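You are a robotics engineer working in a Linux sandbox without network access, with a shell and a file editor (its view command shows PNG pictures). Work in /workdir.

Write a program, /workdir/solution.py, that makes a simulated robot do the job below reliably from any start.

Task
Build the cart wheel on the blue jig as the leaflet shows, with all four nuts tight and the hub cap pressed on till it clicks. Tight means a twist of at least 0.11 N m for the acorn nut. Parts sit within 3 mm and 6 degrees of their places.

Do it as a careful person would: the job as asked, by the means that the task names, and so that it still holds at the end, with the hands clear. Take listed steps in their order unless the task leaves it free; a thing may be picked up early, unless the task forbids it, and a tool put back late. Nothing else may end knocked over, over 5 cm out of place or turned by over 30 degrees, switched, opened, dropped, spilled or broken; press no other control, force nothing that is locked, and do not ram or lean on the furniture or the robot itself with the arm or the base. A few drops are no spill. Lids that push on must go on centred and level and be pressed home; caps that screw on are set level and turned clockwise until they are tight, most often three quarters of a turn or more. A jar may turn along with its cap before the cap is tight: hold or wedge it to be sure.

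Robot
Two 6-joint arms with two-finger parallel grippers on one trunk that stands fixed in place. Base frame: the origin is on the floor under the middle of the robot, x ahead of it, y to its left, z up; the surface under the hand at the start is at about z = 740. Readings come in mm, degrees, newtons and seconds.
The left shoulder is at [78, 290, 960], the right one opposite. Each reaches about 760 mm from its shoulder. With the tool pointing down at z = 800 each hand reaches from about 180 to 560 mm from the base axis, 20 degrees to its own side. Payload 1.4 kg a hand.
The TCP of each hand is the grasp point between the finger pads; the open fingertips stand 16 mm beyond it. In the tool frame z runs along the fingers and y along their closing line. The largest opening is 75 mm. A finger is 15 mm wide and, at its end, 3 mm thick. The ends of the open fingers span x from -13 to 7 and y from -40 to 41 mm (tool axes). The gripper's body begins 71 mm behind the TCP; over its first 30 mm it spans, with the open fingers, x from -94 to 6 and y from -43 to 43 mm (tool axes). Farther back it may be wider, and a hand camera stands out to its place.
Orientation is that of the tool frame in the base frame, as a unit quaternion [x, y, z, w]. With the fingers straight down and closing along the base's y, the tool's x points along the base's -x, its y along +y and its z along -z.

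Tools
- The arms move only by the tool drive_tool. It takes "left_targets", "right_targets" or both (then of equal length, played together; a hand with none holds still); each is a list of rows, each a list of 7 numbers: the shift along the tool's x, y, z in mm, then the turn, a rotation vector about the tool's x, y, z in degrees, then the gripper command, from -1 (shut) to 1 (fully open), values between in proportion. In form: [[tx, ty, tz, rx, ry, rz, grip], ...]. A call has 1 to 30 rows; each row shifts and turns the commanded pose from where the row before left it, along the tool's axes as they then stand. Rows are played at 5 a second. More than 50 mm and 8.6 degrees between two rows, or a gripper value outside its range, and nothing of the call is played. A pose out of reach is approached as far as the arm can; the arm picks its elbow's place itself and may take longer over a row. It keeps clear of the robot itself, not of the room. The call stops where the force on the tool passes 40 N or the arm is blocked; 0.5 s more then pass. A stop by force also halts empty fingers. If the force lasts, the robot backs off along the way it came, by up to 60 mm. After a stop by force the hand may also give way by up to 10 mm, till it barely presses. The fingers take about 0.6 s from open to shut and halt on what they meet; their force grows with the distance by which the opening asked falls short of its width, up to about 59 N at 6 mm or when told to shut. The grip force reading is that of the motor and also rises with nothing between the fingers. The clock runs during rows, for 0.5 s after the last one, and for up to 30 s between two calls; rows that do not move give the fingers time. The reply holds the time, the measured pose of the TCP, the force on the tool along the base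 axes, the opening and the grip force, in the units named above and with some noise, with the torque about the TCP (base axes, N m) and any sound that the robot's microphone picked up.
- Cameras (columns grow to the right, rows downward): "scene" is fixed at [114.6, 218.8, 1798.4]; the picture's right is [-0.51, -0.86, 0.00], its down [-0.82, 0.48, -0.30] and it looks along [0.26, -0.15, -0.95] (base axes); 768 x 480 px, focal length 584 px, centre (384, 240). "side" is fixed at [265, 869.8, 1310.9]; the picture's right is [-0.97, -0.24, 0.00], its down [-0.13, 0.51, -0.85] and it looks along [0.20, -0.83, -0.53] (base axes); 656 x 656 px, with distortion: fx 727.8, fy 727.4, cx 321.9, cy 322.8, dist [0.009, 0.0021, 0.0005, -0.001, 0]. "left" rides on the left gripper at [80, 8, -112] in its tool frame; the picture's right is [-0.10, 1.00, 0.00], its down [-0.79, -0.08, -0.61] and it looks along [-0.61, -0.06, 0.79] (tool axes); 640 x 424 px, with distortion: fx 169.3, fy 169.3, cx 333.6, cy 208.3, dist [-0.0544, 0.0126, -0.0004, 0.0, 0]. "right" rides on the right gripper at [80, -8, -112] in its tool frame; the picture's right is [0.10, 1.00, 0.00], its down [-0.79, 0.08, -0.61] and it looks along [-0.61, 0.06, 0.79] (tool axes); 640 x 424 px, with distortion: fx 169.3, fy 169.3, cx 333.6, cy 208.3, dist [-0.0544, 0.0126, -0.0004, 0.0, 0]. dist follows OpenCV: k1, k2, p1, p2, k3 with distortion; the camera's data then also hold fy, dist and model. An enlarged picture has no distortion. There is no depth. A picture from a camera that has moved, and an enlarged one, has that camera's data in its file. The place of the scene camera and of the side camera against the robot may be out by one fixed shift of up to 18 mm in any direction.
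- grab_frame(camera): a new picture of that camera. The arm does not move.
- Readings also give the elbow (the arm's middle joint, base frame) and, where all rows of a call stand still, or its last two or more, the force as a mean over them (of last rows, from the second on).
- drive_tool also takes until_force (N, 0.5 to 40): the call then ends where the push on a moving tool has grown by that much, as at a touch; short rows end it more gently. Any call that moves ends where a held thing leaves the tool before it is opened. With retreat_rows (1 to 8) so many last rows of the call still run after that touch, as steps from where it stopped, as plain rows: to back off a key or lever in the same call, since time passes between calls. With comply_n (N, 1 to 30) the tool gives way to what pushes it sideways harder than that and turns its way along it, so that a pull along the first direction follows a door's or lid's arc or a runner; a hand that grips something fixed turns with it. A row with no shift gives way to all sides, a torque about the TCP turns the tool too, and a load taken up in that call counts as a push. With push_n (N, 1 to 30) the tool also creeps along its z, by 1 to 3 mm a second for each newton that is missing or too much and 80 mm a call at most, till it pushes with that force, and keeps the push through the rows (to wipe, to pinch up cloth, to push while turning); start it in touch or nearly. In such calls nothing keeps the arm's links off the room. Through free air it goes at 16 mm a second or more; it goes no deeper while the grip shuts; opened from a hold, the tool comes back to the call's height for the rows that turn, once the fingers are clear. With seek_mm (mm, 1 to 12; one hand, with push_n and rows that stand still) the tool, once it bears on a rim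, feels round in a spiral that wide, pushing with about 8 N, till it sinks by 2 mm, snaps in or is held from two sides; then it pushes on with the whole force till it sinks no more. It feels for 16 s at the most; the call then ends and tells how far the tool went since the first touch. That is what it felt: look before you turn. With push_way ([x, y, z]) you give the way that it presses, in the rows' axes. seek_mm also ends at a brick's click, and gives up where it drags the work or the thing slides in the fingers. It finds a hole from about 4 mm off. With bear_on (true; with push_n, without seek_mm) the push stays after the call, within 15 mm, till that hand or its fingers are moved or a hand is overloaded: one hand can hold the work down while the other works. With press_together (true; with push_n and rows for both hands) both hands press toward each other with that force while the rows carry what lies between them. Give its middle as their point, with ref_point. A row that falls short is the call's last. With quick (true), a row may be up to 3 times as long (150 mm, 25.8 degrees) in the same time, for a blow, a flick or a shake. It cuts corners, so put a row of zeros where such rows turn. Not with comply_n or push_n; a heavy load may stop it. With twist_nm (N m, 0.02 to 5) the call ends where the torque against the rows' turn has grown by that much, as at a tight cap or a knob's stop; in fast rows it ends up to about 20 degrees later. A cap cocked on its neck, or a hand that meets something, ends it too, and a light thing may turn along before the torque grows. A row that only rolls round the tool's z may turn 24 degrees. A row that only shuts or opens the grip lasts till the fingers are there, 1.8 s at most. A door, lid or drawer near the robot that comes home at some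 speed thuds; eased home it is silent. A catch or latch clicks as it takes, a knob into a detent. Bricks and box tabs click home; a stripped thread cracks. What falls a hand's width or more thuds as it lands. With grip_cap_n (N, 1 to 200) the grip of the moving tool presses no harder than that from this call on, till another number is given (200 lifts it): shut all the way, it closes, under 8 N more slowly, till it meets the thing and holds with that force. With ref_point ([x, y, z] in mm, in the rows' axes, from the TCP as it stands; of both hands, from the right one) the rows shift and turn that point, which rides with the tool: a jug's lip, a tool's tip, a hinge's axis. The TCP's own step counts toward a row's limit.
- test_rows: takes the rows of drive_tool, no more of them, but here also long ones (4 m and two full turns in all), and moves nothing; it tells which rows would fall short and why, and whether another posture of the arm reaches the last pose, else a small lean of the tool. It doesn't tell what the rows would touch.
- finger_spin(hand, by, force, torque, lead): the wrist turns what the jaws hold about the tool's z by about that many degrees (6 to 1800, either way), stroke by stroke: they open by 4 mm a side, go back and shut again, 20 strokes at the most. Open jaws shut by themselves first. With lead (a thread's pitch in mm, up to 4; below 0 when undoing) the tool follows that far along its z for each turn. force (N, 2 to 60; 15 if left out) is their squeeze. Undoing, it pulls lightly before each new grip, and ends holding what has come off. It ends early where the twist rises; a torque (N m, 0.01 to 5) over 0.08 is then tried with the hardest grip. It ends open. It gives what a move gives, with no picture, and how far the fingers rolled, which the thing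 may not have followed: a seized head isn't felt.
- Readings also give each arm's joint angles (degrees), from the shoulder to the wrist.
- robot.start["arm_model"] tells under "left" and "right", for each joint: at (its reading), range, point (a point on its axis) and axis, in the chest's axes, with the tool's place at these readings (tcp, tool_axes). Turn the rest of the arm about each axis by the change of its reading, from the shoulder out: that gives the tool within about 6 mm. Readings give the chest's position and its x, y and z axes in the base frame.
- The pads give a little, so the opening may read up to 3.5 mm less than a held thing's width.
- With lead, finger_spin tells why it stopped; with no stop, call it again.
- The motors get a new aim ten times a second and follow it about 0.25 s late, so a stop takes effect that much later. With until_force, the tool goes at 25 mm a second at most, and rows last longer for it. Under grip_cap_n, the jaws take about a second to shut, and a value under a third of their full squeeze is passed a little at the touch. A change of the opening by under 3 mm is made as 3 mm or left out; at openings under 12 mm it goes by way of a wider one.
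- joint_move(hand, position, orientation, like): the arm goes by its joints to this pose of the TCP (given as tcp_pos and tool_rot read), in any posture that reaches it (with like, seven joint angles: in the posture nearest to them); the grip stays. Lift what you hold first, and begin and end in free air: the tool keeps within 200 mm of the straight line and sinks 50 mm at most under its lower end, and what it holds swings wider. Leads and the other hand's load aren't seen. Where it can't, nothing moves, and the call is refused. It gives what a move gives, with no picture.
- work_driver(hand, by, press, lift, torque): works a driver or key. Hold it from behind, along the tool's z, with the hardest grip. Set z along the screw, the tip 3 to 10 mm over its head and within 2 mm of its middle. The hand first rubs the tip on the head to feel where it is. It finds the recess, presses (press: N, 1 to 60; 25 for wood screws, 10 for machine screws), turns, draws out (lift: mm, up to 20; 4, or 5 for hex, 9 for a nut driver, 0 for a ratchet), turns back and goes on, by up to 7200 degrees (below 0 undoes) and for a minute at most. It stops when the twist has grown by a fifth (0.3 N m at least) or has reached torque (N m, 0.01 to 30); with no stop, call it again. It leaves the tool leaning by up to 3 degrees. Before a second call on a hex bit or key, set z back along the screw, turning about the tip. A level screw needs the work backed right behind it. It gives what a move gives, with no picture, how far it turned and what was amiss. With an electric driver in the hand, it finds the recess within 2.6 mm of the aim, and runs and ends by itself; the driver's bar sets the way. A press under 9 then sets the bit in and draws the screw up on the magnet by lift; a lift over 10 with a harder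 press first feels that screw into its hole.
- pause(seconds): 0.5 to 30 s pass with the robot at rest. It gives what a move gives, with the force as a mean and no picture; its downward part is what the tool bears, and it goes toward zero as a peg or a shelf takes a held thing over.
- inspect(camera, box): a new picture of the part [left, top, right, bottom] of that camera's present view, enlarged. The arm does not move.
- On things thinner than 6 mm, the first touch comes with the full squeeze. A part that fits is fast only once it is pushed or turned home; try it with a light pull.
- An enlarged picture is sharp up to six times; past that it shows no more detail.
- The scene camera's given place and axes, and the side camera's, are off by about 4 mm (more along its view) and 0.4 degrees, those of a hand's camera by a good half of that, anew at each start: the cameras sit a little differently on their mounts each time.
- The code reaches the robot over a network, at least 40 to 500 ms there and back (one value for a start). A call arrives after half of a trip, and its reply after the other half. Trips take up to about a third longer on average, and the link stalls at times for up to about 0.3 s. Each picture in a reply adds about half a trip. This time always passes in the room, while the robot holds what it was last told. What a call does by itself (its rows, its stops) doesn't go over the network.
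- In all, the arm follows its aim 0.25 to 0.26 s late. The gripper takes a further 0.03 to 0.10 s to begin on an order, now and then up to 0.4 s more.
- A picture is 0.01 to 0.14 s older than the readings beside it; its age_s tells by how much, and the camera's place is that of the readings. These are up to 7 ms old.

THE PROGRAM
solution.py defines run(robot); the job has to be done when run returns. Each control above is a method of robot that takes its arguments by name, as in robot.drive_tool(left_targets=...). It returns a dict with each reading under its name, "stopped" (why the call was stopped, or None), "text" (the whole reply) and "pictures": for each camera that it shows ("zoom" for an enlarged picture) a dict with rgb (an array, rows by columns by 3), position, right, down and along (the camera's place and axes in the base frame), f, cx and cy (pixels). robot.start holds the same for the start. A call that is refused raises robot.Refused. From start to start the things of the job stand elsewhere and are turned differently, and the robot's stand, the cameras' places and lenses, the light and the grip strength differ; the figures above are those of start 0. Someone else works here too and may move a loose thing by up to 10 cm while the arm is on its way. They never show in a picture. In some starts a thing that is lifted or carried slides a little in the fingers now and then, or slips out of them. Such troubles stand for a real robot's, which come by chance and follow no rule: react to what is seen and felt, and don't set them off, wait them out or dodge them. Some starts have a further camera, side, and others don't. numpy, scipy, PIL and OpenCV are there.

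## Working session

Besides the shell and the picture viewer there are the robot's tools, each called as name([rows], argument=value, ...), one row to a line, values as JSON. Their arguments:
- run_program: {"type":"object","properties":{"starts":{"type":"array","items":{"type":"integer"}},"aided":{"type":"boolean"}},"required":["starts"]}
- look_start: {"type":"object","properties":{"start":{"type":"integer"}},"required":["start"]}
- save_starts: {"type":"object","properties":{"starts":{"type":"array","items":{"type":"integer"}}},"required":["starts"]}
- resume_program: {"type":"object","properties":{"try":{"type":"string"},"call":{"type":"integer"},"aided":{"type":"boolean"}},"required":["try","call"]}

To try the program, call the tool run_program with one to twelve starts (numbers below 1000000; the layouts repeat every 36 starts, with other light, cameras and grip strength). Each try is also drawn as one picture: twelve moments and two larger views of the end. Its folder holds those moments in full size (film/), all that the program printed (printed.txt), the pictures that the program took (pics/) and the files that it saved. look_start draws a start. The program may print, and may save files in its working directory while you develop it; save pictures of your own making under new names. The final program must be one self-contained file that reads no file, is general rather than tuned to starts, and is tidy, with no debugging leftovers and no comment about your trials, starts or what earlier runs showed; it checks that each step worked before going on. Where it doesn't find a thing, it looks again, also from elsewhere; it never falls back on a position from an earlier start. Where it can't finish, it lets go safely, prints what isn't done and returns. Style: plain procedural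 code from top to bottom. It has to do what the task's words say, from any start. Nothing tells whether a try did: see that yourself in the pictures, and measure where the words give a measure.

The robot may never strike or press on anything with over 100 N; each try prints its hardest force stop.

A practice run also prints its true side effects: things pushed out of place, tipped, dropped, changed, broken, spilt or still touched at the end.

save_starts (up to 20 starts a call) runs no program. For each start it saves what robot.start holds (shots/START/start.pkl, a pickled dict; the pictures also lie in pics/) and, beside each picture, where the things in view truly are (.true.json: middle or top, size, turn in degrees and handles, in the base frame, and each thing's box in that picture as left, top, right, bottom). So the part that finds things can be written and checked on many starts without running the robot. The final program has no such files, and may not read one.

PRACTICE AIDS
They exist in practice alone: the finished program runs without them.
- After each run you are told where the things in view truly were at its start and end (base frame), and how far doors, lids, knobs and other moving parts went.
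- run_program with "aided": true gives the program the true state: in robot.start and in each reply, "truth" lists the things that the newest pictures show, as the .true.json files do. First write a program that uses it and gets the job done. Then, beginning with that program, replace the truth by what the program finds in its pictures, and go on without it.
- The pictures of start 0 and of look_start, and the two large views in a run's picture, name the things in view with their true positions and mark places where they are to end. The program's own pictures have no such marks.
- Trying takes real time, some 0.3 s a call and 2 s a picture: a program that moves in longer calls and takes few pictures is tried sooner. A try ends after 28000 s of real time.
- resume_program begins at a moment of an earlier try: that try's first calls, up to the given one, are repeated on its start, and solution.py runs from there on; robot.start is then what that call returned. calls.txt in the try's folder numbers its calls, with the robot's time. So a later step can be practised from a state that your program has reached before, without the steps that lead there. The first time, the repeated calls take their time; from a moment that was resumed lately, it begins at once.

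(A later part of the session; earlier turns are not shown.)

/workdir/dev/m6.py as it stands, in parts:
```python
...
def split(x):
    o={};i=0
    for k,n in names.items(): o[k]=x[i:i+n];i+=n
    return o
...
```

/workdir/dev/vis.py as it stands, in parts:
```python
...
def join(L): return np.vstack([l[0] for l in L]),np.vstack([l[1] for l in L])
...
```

```bash
cd /workdir; tail -22 runs/071_start164/calls.txt | cut -c1-230; echo; grep -ci click runs/07[01]_start*/calls.txt; echo; grep -n -i "stop\|force" runs/071_start165/calls.txt | cut -c1-220 | head -20; cat dev/raw.py; grep -v '  #D$' src/p8_place.py | grep -n "def press_home" -A42; grep -v '  #D$' src/p8_place.py | grep -n "def seated" -A16;  grep -v '  #D$' src/p8_place.py | sed -n 325,390p
```

```text
1539 2332.8 s drive_tool
1540 2334.7 s drive_tool
1541 2334.9 s inspect
1542 2334.9 s inspect
1543 2338.2 s drive_tool
1544 2338.2 s inspect
1545 2338.3 s inspect
1546 2340.0 s drive_tool
1547 2340.9 s drive_tool
1548 2341.9 s drive_tool
1549 2342.9 s drive_tool
1550 2343.8 s drive_tool
1551 2344.8 s drive_tool
1552 2346.6 s drive_tool
1553 2348.8 s drive_tool
1554 2350.9 s drive_tool
1555 2352.7 s drive_tool
1556 2354.5 s drive_tool
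1557 2354.5 s inspect
1558 2354.6 s inspect
1559 2358.3 s drive_tool
1560 2362.8 s drive_tool

runs/070_start156/calls.txt:0
runs/070_start157/calls.txt:0
runs/070_start158/calls.txt:0
runs/070_start159/calls.txt:0
runs/071_start160/calls.txt:0
runs/071_start161/calls.txt:0
runs/071_start162/calls.txt:0
runs/071_start163/calls.txt:0
runs/071_start164/calls.txt:0
runs/071_start165/calls.txt:0

# raw.py run n n ... : saved zoom pictures by number, turned upright
import sys,os,cv2
sys.path.insert(0,'/workdir'); os.chdir('/workdir')
from sheet import sheet
ims=[]
for n in sys.argv[2:]:
    im=cv2.imread(f'runs/{sys.argv[1]}/pics/{int(n):03d}_zoom.png')[::-1,::-1].copy(); cv2.putText(im,n,(3,22),0,.8,(0,255,255),2); ims.append(im)
sheet(ims,'v/a.png',int(os.environ.get('C',3)),int(os.environ.get('W',520)))
290:def press_home(part):
291-    """Presses a part that has stopped short of its seat, on its highest side if it is wide or cocked."""
292-    for force in (20, 26, 30, 30):
293-        if seated(part) and (part['kind'] != 'cap' or clicked()):
294-            return
295-        radius, top, opening = PRESSES[part['kind']]
296-        if not radius and norm(offset(part, part['seat'])[3:5]) > 3:
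297-            radius, opening = KINDS[part['kind']].outer - 4.5, 0
298-        spots = apply(part['pose'], corners(12, 2 * radius, top))
299-        press(part, spots[spots[:, 2].argmax()], opening, force)
300-
301-
302-def swing(hand, holding, first, last, step, push=0):
303-    """Turns the hand about a stud from one yaw to another; holding gives its pose for a yaw."""
304-    yaws = first + (last - first) * eased(int(abs(last - first) / step) + 2)
305-    path = [joints_for(hand, holding(yaw)) for yaw in yaws]
306-    pressing = [bend(hand, apply(holding(first), CORNER), [0, 0, -push], q) for q in path]
307-    follow(hand, path, extra=pressing, free=False, quick=step > 5)
308-
309-
310-def start_nut(nut):
311-    """Turns the nut onto its bolt until it holds against a light pull. Its seat turns with it."""
312-    hand, seat, entry = nut['holder'], nut['seat'], SEATS['nut'].entry
313-    first, last = swing_of(nut, seat)
314-    for _ in range(6):
315-        enter(nut)
316-        swing(hand, lambda yaw: over(nut, facing(nut, seat, yaw), entry - 1.5), first, last, 4, 2.5)
317-        relax(hand)
318-        move(hand, shift(z=8) @ hand_pose(hand), pace=3, free=False)
319-        found, miss = sight(nut), offset(nut, seat)
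320-        if found and miss[2] < entry + 0.8 and norm(miss[:2]) < 2:
321-            nut.update(seat=facing(nut, seat, yaw_of(hand_pose(hand))), started=True)
322-            relax(hand)
323-            return
324-    raise Trouble('a nut does not catch its thread')
325-
326-
327-def torque_on(hand, seat):
328-    """The torque with which the hand turns something clockwise about the seat, its joints' friction included."""
329-    arm = arms[hand]
330-    return (arm['moment'] + np.cross(hand_pose(hand)[:3, 3] - seat[:3, 3], arm['force']) / 1000)[2]
331-
332-
277:def seated(part):
278-    miss = offset(part, part['seat'])
279-    return norm(miss[:2]) < 2.5 and miss[2] < (1 if part['kind'] in PRESSES else 1.4) and norm(miss[3:5]) < 4
280-
281-
282-def count_in(part):
283-    """A part that has been seen on its seat serves as a landmark from then on, unless it is covered."""
284-    kind, seat = part['kind'], part['seat']
285-    slack = offset(part, seat)[:2] * (kind in ('tyre', 'white rim half', 'washer'))
286-    part['pose'] = shift(*slack) @ seat @ pose(rz(yaw_of(part['pose']) - yaw_of(seat)))
287-    part['shape'] = BUILT_SHAPES.get(kind, part['shape'])
288-
289-
290-def press_home(part):
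291-    """Presses a part that has stopped short of its seat, on its highest side if it is wide or cocked."""
292-    for force in (20, 26, 30, 30):
293-        if seated(part) and (part['kind'] != 'cap' or clicked()):


def torque_on(hand, seat):
    """The torque with which the hand turns something clockwise about the seat, its joints' friction included."""
    arm = arms[hand]
    return (arm['moment'] + np.cross(hand_pose(hand)[:3, 3] - seat[:3, 3], arm['force']) / 1000)[2]


def stroke(hand, holding, seat, start, end, step):
    """Turns the gripped nut in steps. Tells whether it resisted: by its torque, or by prising the jaws apart."""
    width = arms[hand]['width']
    yaws = np.linspace(start, end, max(int((start - end) / step + 0.7), 1) + 1)
    for first, last in zip(yaws, yaws[1:]):
        swing(hand, holding, first, last, 9 if step > 30 else 4)
        if torque_on(hand, seat) > TIGHT or arms[hand]['width'] > width + 0.8:
            return True
    return False


def plan_strokes(nut):
    """The hand that best turns the nut, its tilt, and its first and last yaw."""
    others, plans = [thing for thing in assembly() if thing is not nut], []
    for hand, tilt in itertools.product(SIDE, range(18, 55, 6)):
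        grasps = [grasp_at('nut', nut['seat'], yaw, tilt, 0, 2) for yaw in YAWS]
        worth, *ends = best_swing(np.array([merit(hand, grasp, NUT_OPENING, others) for grasp in grasps]))
        plans.append((worth - 0.05 * tilt, hand, tilt, *ends))
    return max(plans)[1:]


def tighten(nut):
    """Turns the nut down stroke by stroke, until it is seated and has resisted in two strokes running."""
    hand, tilt, first, last = plan_strokes(nut)
    nut['hand'], seat = hand, nut['seat']
    height, flat = offset(nut, seat)[2], yaw_of(nut['pose']) + 30

    def holding(yaw):
        return grasp_at('nut', seat, yaw, tilt, 0, max(height, 0) + 1)
    watch(OTHER[hand])
    travel(hand, shift(z=30) @ holding(last), NUT_OPENING)
    unseen, resisted, astride = 360, False, False
    for _ in range(3000 // (first - last) + 10):
        start = first + 5 - (first + 5 - flat) % 60
        start += 60 * (start < last + 15)
        swing(hand, lambda yaw: shift(z=0 if astride else 30) @ holding(yaw), yaw_of(hand_pose(hand)), start, 9)
        if not astride:
            sight(nut, 6)
            move(hand, holding(start), pace=8)
        if (unseen > 300 or resisted or not astride) and sight(nut):
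            height, unseen = (height + offset(nut, seat)[2]) / 2, 0
        settle(hand, holding(start), CORNER, (2.5, 2.5, 2, 3, 3, 6), 2)
        set_fingers(hand, 0, 3, grip_cap_n=GRIPS['nut'].squeeze)
        was, astride = resisted, holds(hand, 'nut')
        resisted = astride and stroke(hand, holding, seat, start, last, 7 if was else 20 if height < 0.9 else 120)
        if astride:
            flat = yaw_of(hand_pose(hand))
            unseen, height = unseen + start - flat, height - (start - flat) * PITCH / 360
            nut['pose'] = seat @ pose(rz(flat - 30 - yaw_of(seat)), (0, 0, max(height, 0)))
        relax(hand, NUT_OPENING)
        done = was and resisted and height < 1
        astride = astride and norm(miss_of(hand, holding(flat), CORNER)[:2]) < 6
        if done or not astride:
            move(hand, shift(z=30) @ hand_pose(hand), pace=8)
        if done:
            return
    raise Trouble('a nut does not get tight')
```

View /workdir/runs/071_start165/film.png

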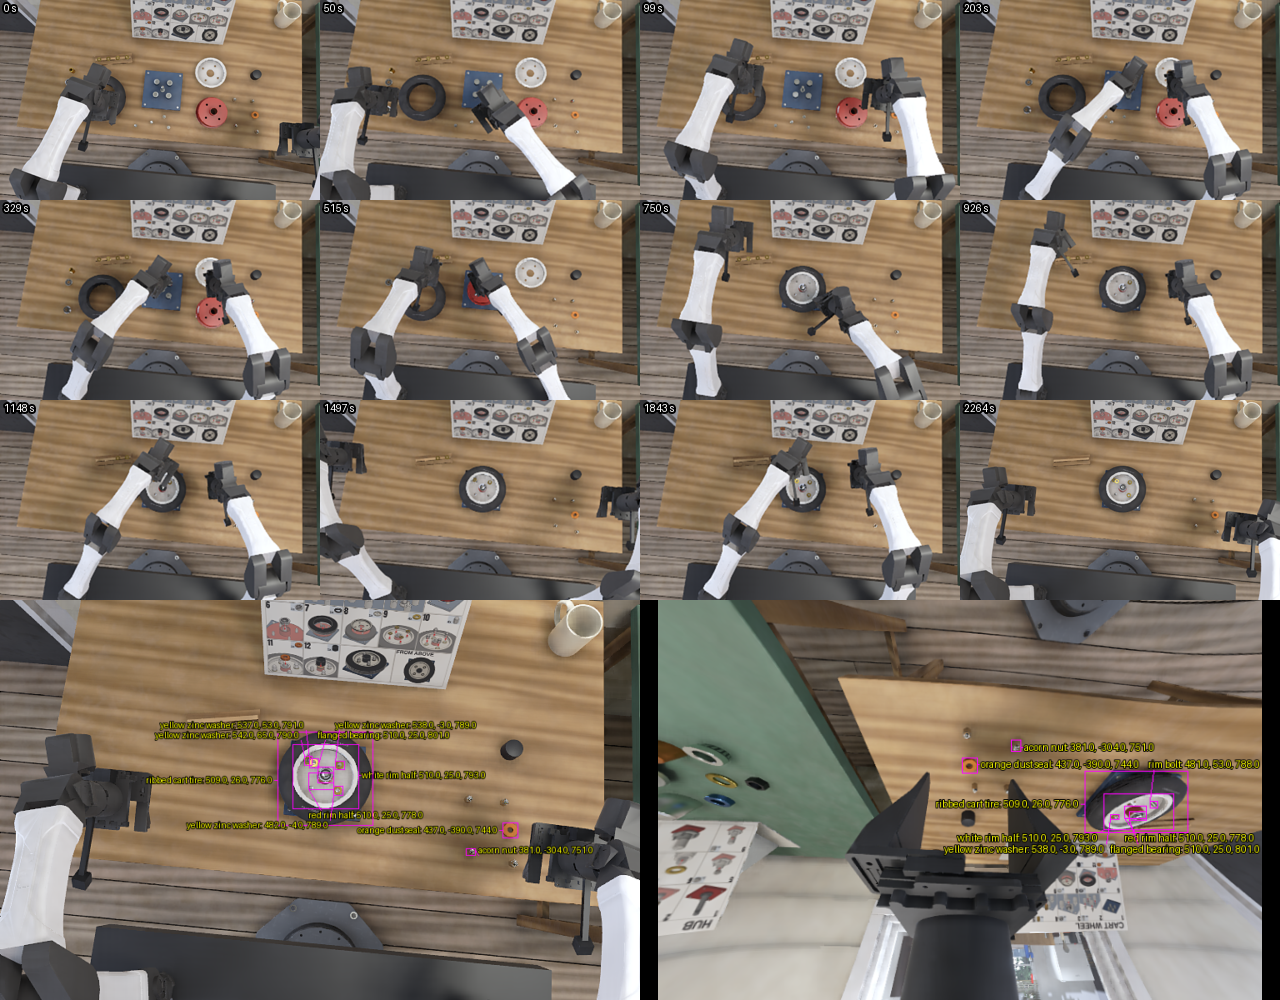

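```bash
cd /workdir; grep -n "def press(" -A32 solution.py; grep -n "def clicked" -A4 solution.py; grep -n "heard" solution.py; grep -n "^TIGHT" solution.py; python - <<'E'
import glob,cv2,numpy as np,re
runs=sorted(glob.glob('runs/07[01]_start*'))
rows=[]
for r in runs[:9]:
    f=sorted(glob.glob(r+'/pics/*_zoom.png'),key=lambda x:int(x.split('/')[-1].split('_')[0]))
    L=[l.split() for l in open(r+'/calls.txt') if l[0].isdigit()]
    print(r,[x.split('/')[-1][:4] for x in f[-6:]], ''.join(l[3][0] for l in L[-130:]))
    ims=[]
    for x in f[-2:]:
        im=cv2.resize(cv2.imread(x)[::-1,::-1].copy(),(320,320),interpolation=cv2.INTER_AREA); cv2.putText(im,r[-3:],(3,22),0,.8,(0,255,255),2); ims.append(im)
    rows.append(np.hstack(ims))
cv2.imwrite('v/end_070.png',np.vstack([np.hstack(rows[i:i+3]) for i in (0,3,6)]))
E
```

```text
2160:def press(part, spot, opening, force):
2161-    """Presses on a spot of the part with the fingertips."""
2162-    hand, goal = part['hand'], pose(at=spot)
2163-    target = max((pose(pointing(yaw, tilt), spot) @ shift(*-CORNER) for yaw in YAWS for tilt in range(12, 50, 6)),
2164-                 key=lambda p: merit(hand, shift(z=3) @ p, opening, assembly()) + 3 * abs(p[2, 2]))
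2165-    tip = {'holder': hand, 'pose': inv(target) @ goal}
2166-    move(hand, over(tip, goal, max(offset(tip, goal)[2], 20)), over(tip, goal, 8), pace=10, opening=opening)
2167-    sight(part)
2168-    settle(hand, over(tip, goal, 4), CORNER, (0.9, 0.9, 2, 3, 3, 5))
2169-    sink(hand, spot, offset(tip, goal)[2] + 2)
2170-    for push in np.linspace(0, force, 5)[1:]:
2171-        wiggle(tip, goal, -3, push, 1, 1)
2172-        if part['kind'] == 'cap' and clicked():
2173-            break
2174-    relax(hand)
2175-    move(hand, shift(z=30) @ hand_pose(hand), pace=8)
2176-    sight_surely(part, 3, lambda _: seated(part) or part['match'] > 0.7)
2177-
2178-
2179-def clicked():
2180-    return any('snap' in sound or 'click' in sound for sound in world['heard'])
2181-
2182-
2183-def seated(part):
2184-    miss = offset(part, part['seat'])
2185-    return norm(miss[:2]) < 2.5 and miss[2] < (1 if part['kind'] in PRESSES else 1.4) and norm(miss[3:5]) < 4
2186-
2187-
2188-def count_in(part):
2189-    """A part that has been seen on its seat serves as a landmark from then on, unless it is covered."""
2190-    kind, seat = part['kind'], part['seat']
2191-    slack = offset(part, seat)[:2] * (kind in ('tyre', 'white rim half', 'washer'))
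2192-    part['pose'] = shift(*slack) @ seat @ pose(rz(yaw_of(part['pose']) - yaw_of(seat)))
2179:def clicked():
2180-    return any('snap' in sound or 'click' in sound for sound in world['heard'])
2181-
2182-
2183-def seated(part):
248:        world['heard'] += [line for line in reply['text'].splitlines() if line.startswith('heard')]
838:    world.update(robot=robot, jig=None, loose=[], built=[], heard=[], rail=None, misses=[])
2180:    return any('snap' in sound or 'click' in sound for sound in world['heard'])
2472:    part, world['heard'] = None, []
1936:TIGHT = 0.35    # N m as read, of which the joints' friction takes up to half
runs/070_start156 ['1693', '1694', '1696', '1697', '1710', '1711'] dddddddddddddddddddddiiddddddiddididddiddiidiiddiidiidiidiidiidiidiiddiididdddididddddddidiidiidiidiidiidiidddiidiidddddddddddiidd
runs/070_start157 ['1524', '1525', '1527', '1528', '1535', '1536'] ddiiddddddddddddddddddddddddddiiddddddidddiddidddiddiidiidddiiddiidiidiidiidddiididdididddddidiidiiddiidiidiidiidddiidiiddddddiidd
runs/070_start158 ['1666', '1667', '1669', '1670', '1678', '1679'] ddidddddiidididddiddddidiidiidddiidddiidiidiidiidiidiidiidiidiidddiidddiiddiidiidddiididdididdddddidiidiidiidiidddiidiidddddddiidd
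runs/070_start159 ['1567', '1568', '1570', '1571', '1579', '1580'] dddddddddddddddddddddddddddddiiddddddididdidddiddiidiidddiidddiidiidiidiidiidiidddiididdididdddidiidiidiidiidiidddiidiidddddddiidd
runs/071_start160 ['1796', '1797', '1799', '1800', '1808', '1809'] iiddddddddddddddddddddddddddiidddddididddiddddiddiidiidiidiidiidiidiidddiididddiddiddddddddidiidiiddiidiidiidiidddiidiidddddddiidd
runs/071_start161 ['1500', '1501', '1503', '1504', '1513', '1514'] dddddddddddddddddddddddiiddddddidididddiddiidiidddiidiidiidiidiidiidddiididdddiddiddddddddidiidiiddiidiidiidiidddiidiiddddddddiidd
runs/071_start162 ['1509', '1510', '1512', '1513', '1525', '1526'] ddiiddddddddddddddddddddddddddiidddddididdidddddiddiidiidiidiidiidiidiidddiididdidddidddddidiidiiddiidiidiidddiidiidddddddddddiidd
runs/071_start163 ['1570', '1571', '1573', '1574', '1586', '1587'] ddddddddddddiidddddddddddddddddddddddddddiiddddddidididddiddiidiidiidiidddiididddiddddidddidiidiiddiidiidiidddiidiidddddddddddiidd
runs/071_start164 ['1613', '1614', '1616', '1617', '1629', '1630'] diidddddddiddddidddidddiddiidiidddiidiidiidiidddiidddiiddiidiidiidiidiidiidddiididididddidiidiidiidiidiidiidddiidiidddddddddddiidd
```

View /workdir/v/end_070.png

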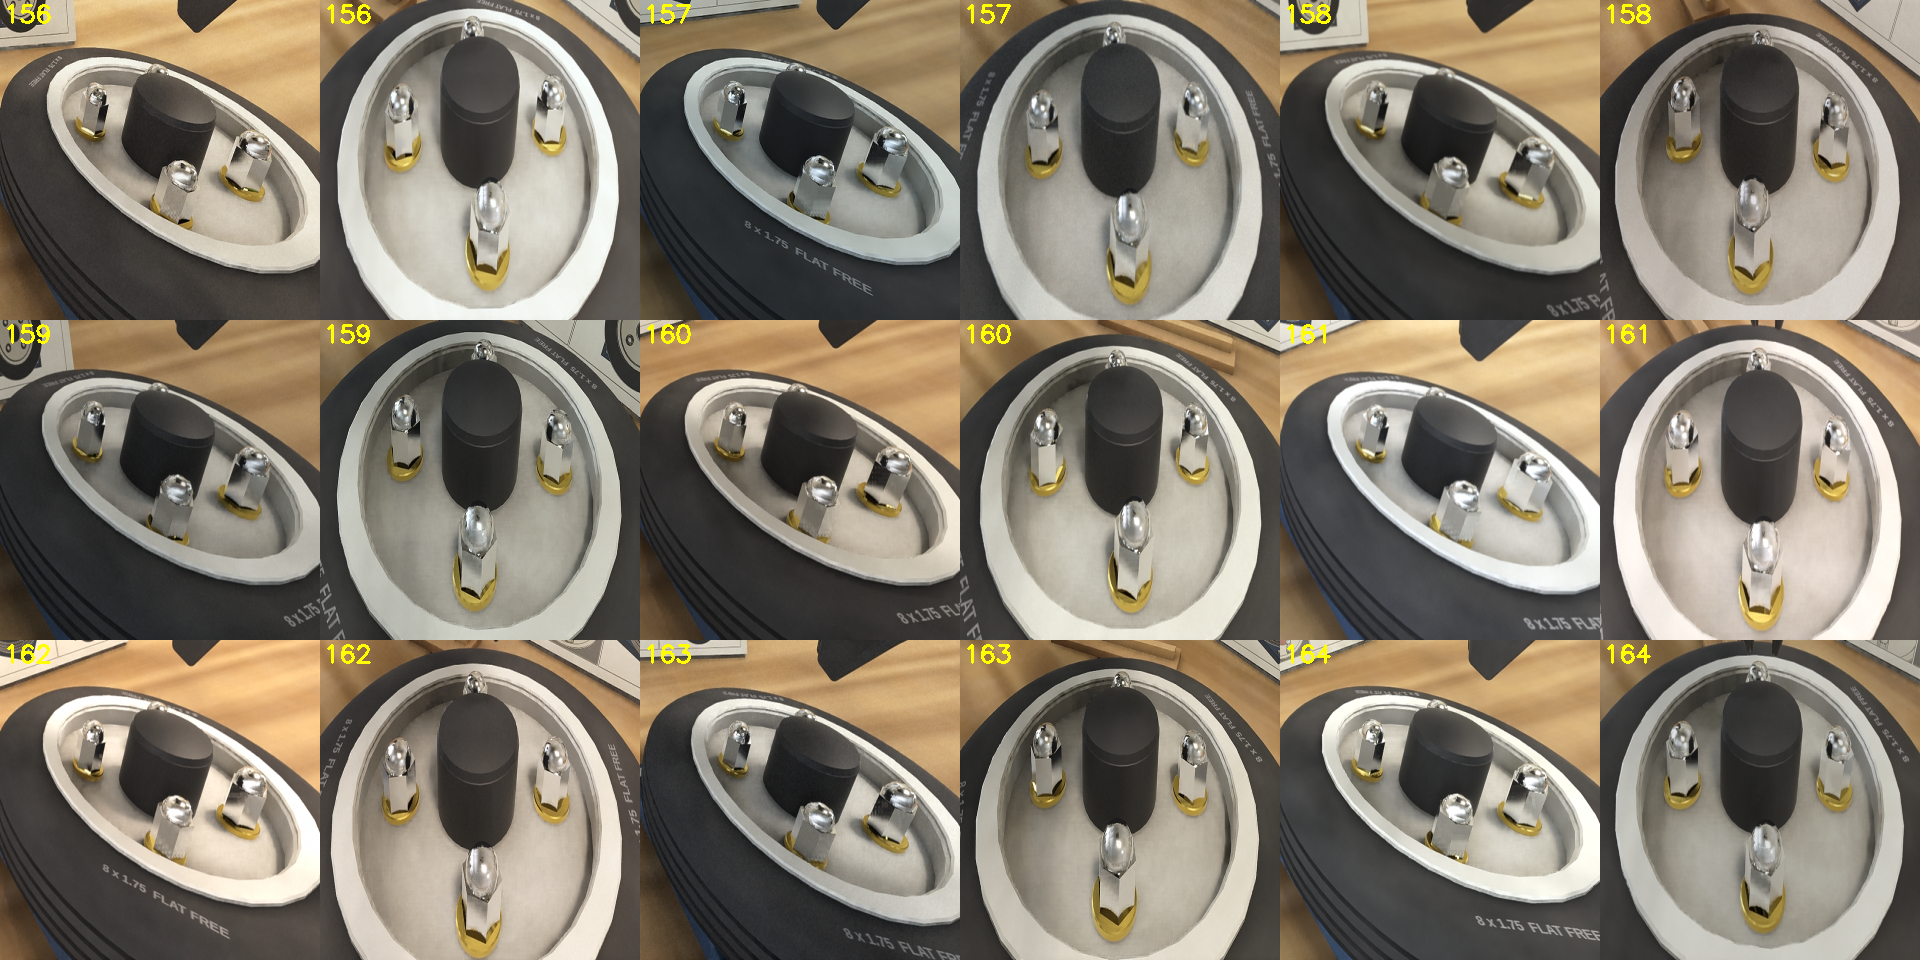

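```bash
cd /workdir; cmp solution.py runs/071_start165/solution.py && cmp solution.py runs/070_start156/solution.py && echo same; grep -n "open(\|truth\|dbg\|imwrite\|np.load" solution.py | head; python - <<'E'
import glob,cv2,numpy as np,json
r='runs/071_start165'
f=sorted(glob.glob(r+'/pics/*_zoom.png'),key=lambda x:int(x.split('/')[-1].split('_')[0]))
L=[l.split() for l in open(r+'/calls.txt') if l[0].isdigit()]
T=[float(l[1]) for l in L if l[3]=='inspect']
print(len(f),len(T))
sel=[(t,x) for t,x in zip(T,f) if 930<t<1260]
print(len(sel))
sel=[sel[i] for i in np.linspace(0,len(sel)-1,48).astype(int)]
ims=[]
for t,x in sel:
    im=cv2.resize(cv2.imread(x)[::-1,::-1].copy(),(230,230),interpolation=cv2.INTER_AREA); cv2.putText(im,f'{t:.0f}s '+x.split('/')[-1].split('_')[0],(3,18),0,.55,(0,0,255),2); ims.append(im)
cv2.imwrite('v/w_165.png',np.vstack([np.hstack(ims[i:i+8]) for i in range(0,48,8)]))
E
```

```text
same
665 665
120
```

View /workdir/v/w_165.png

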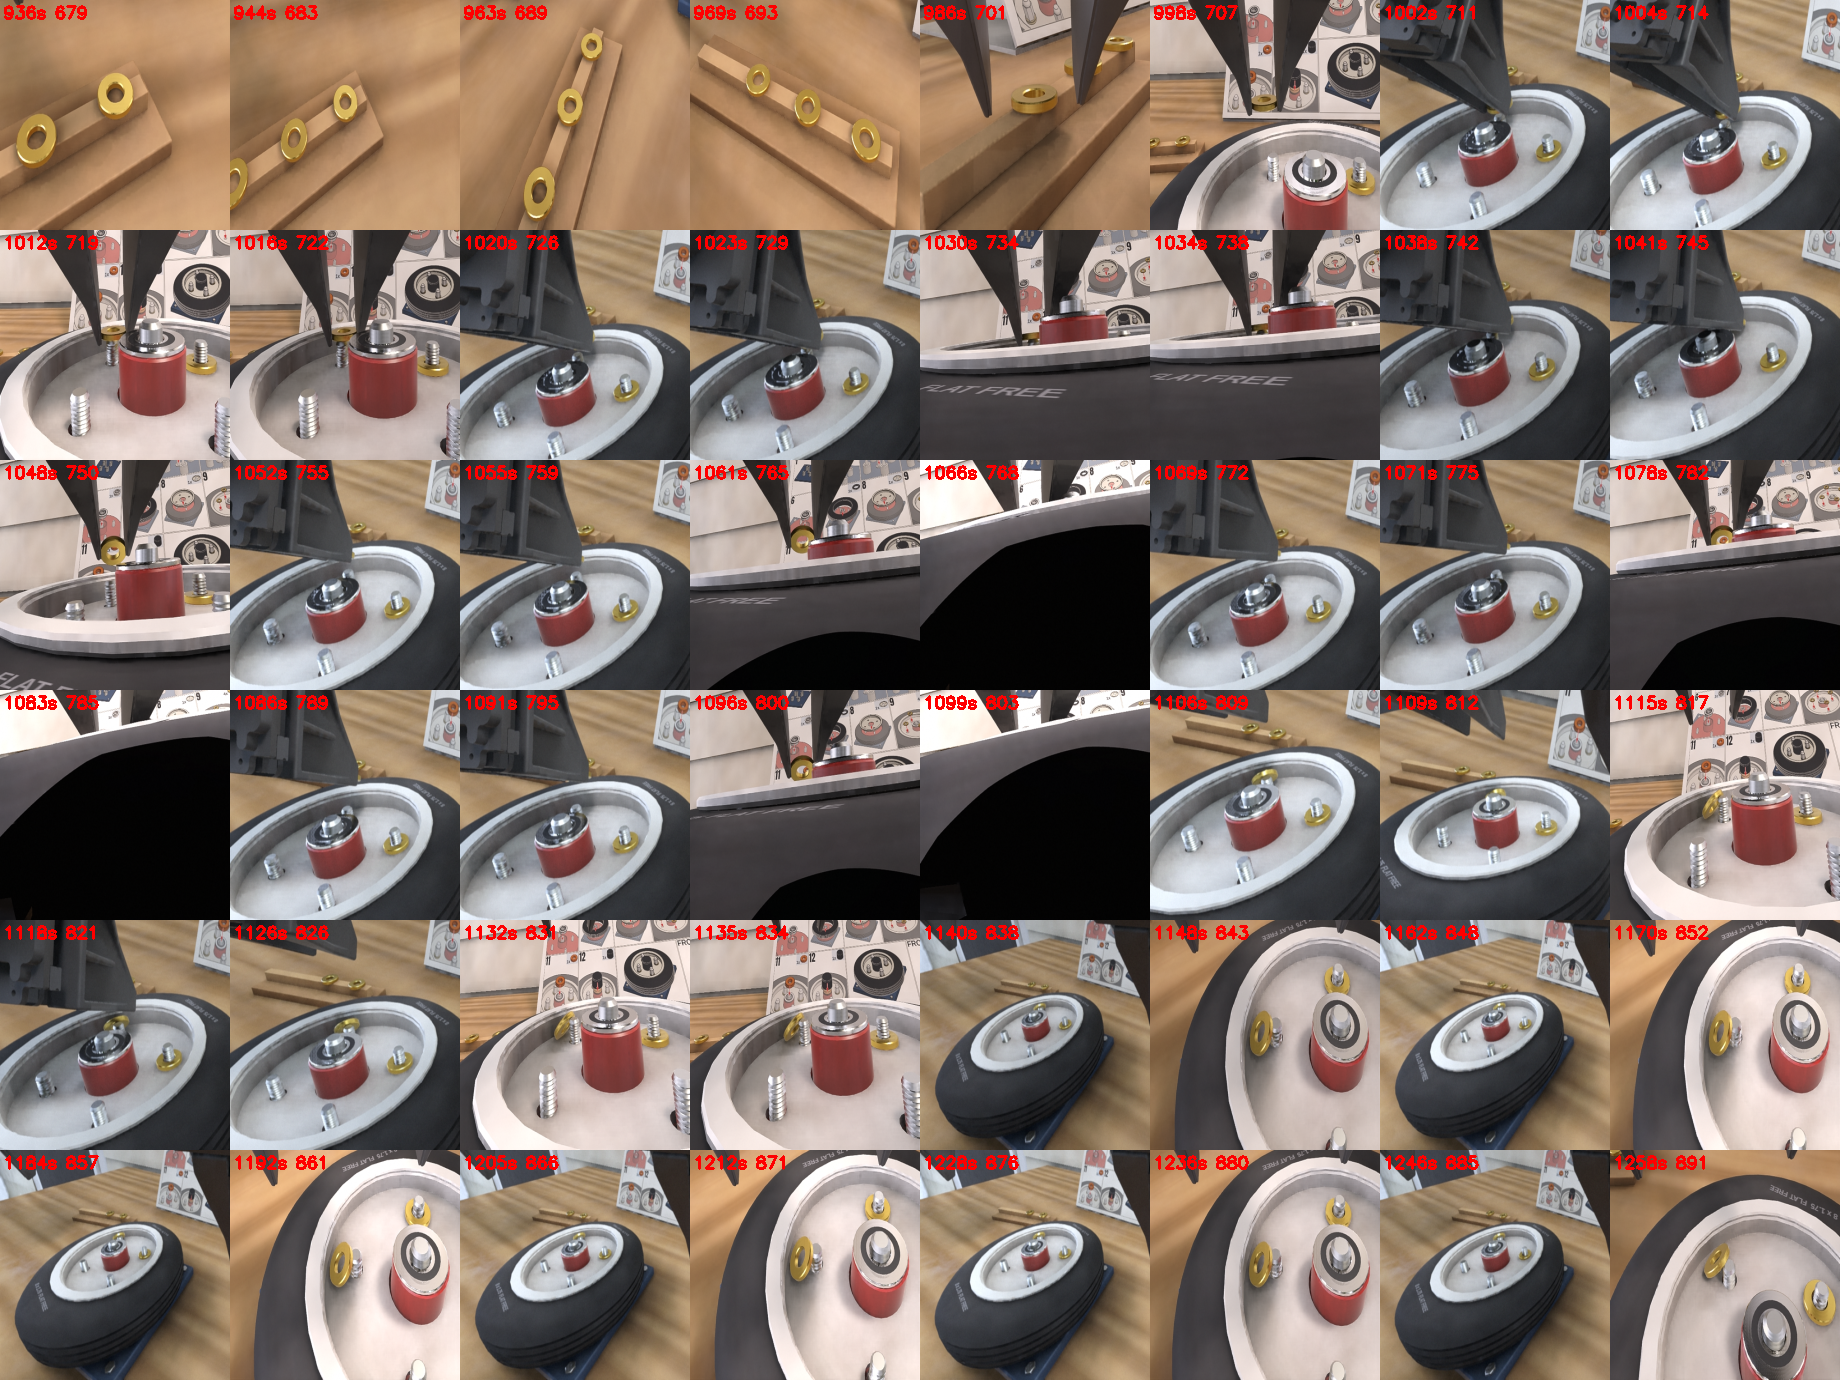

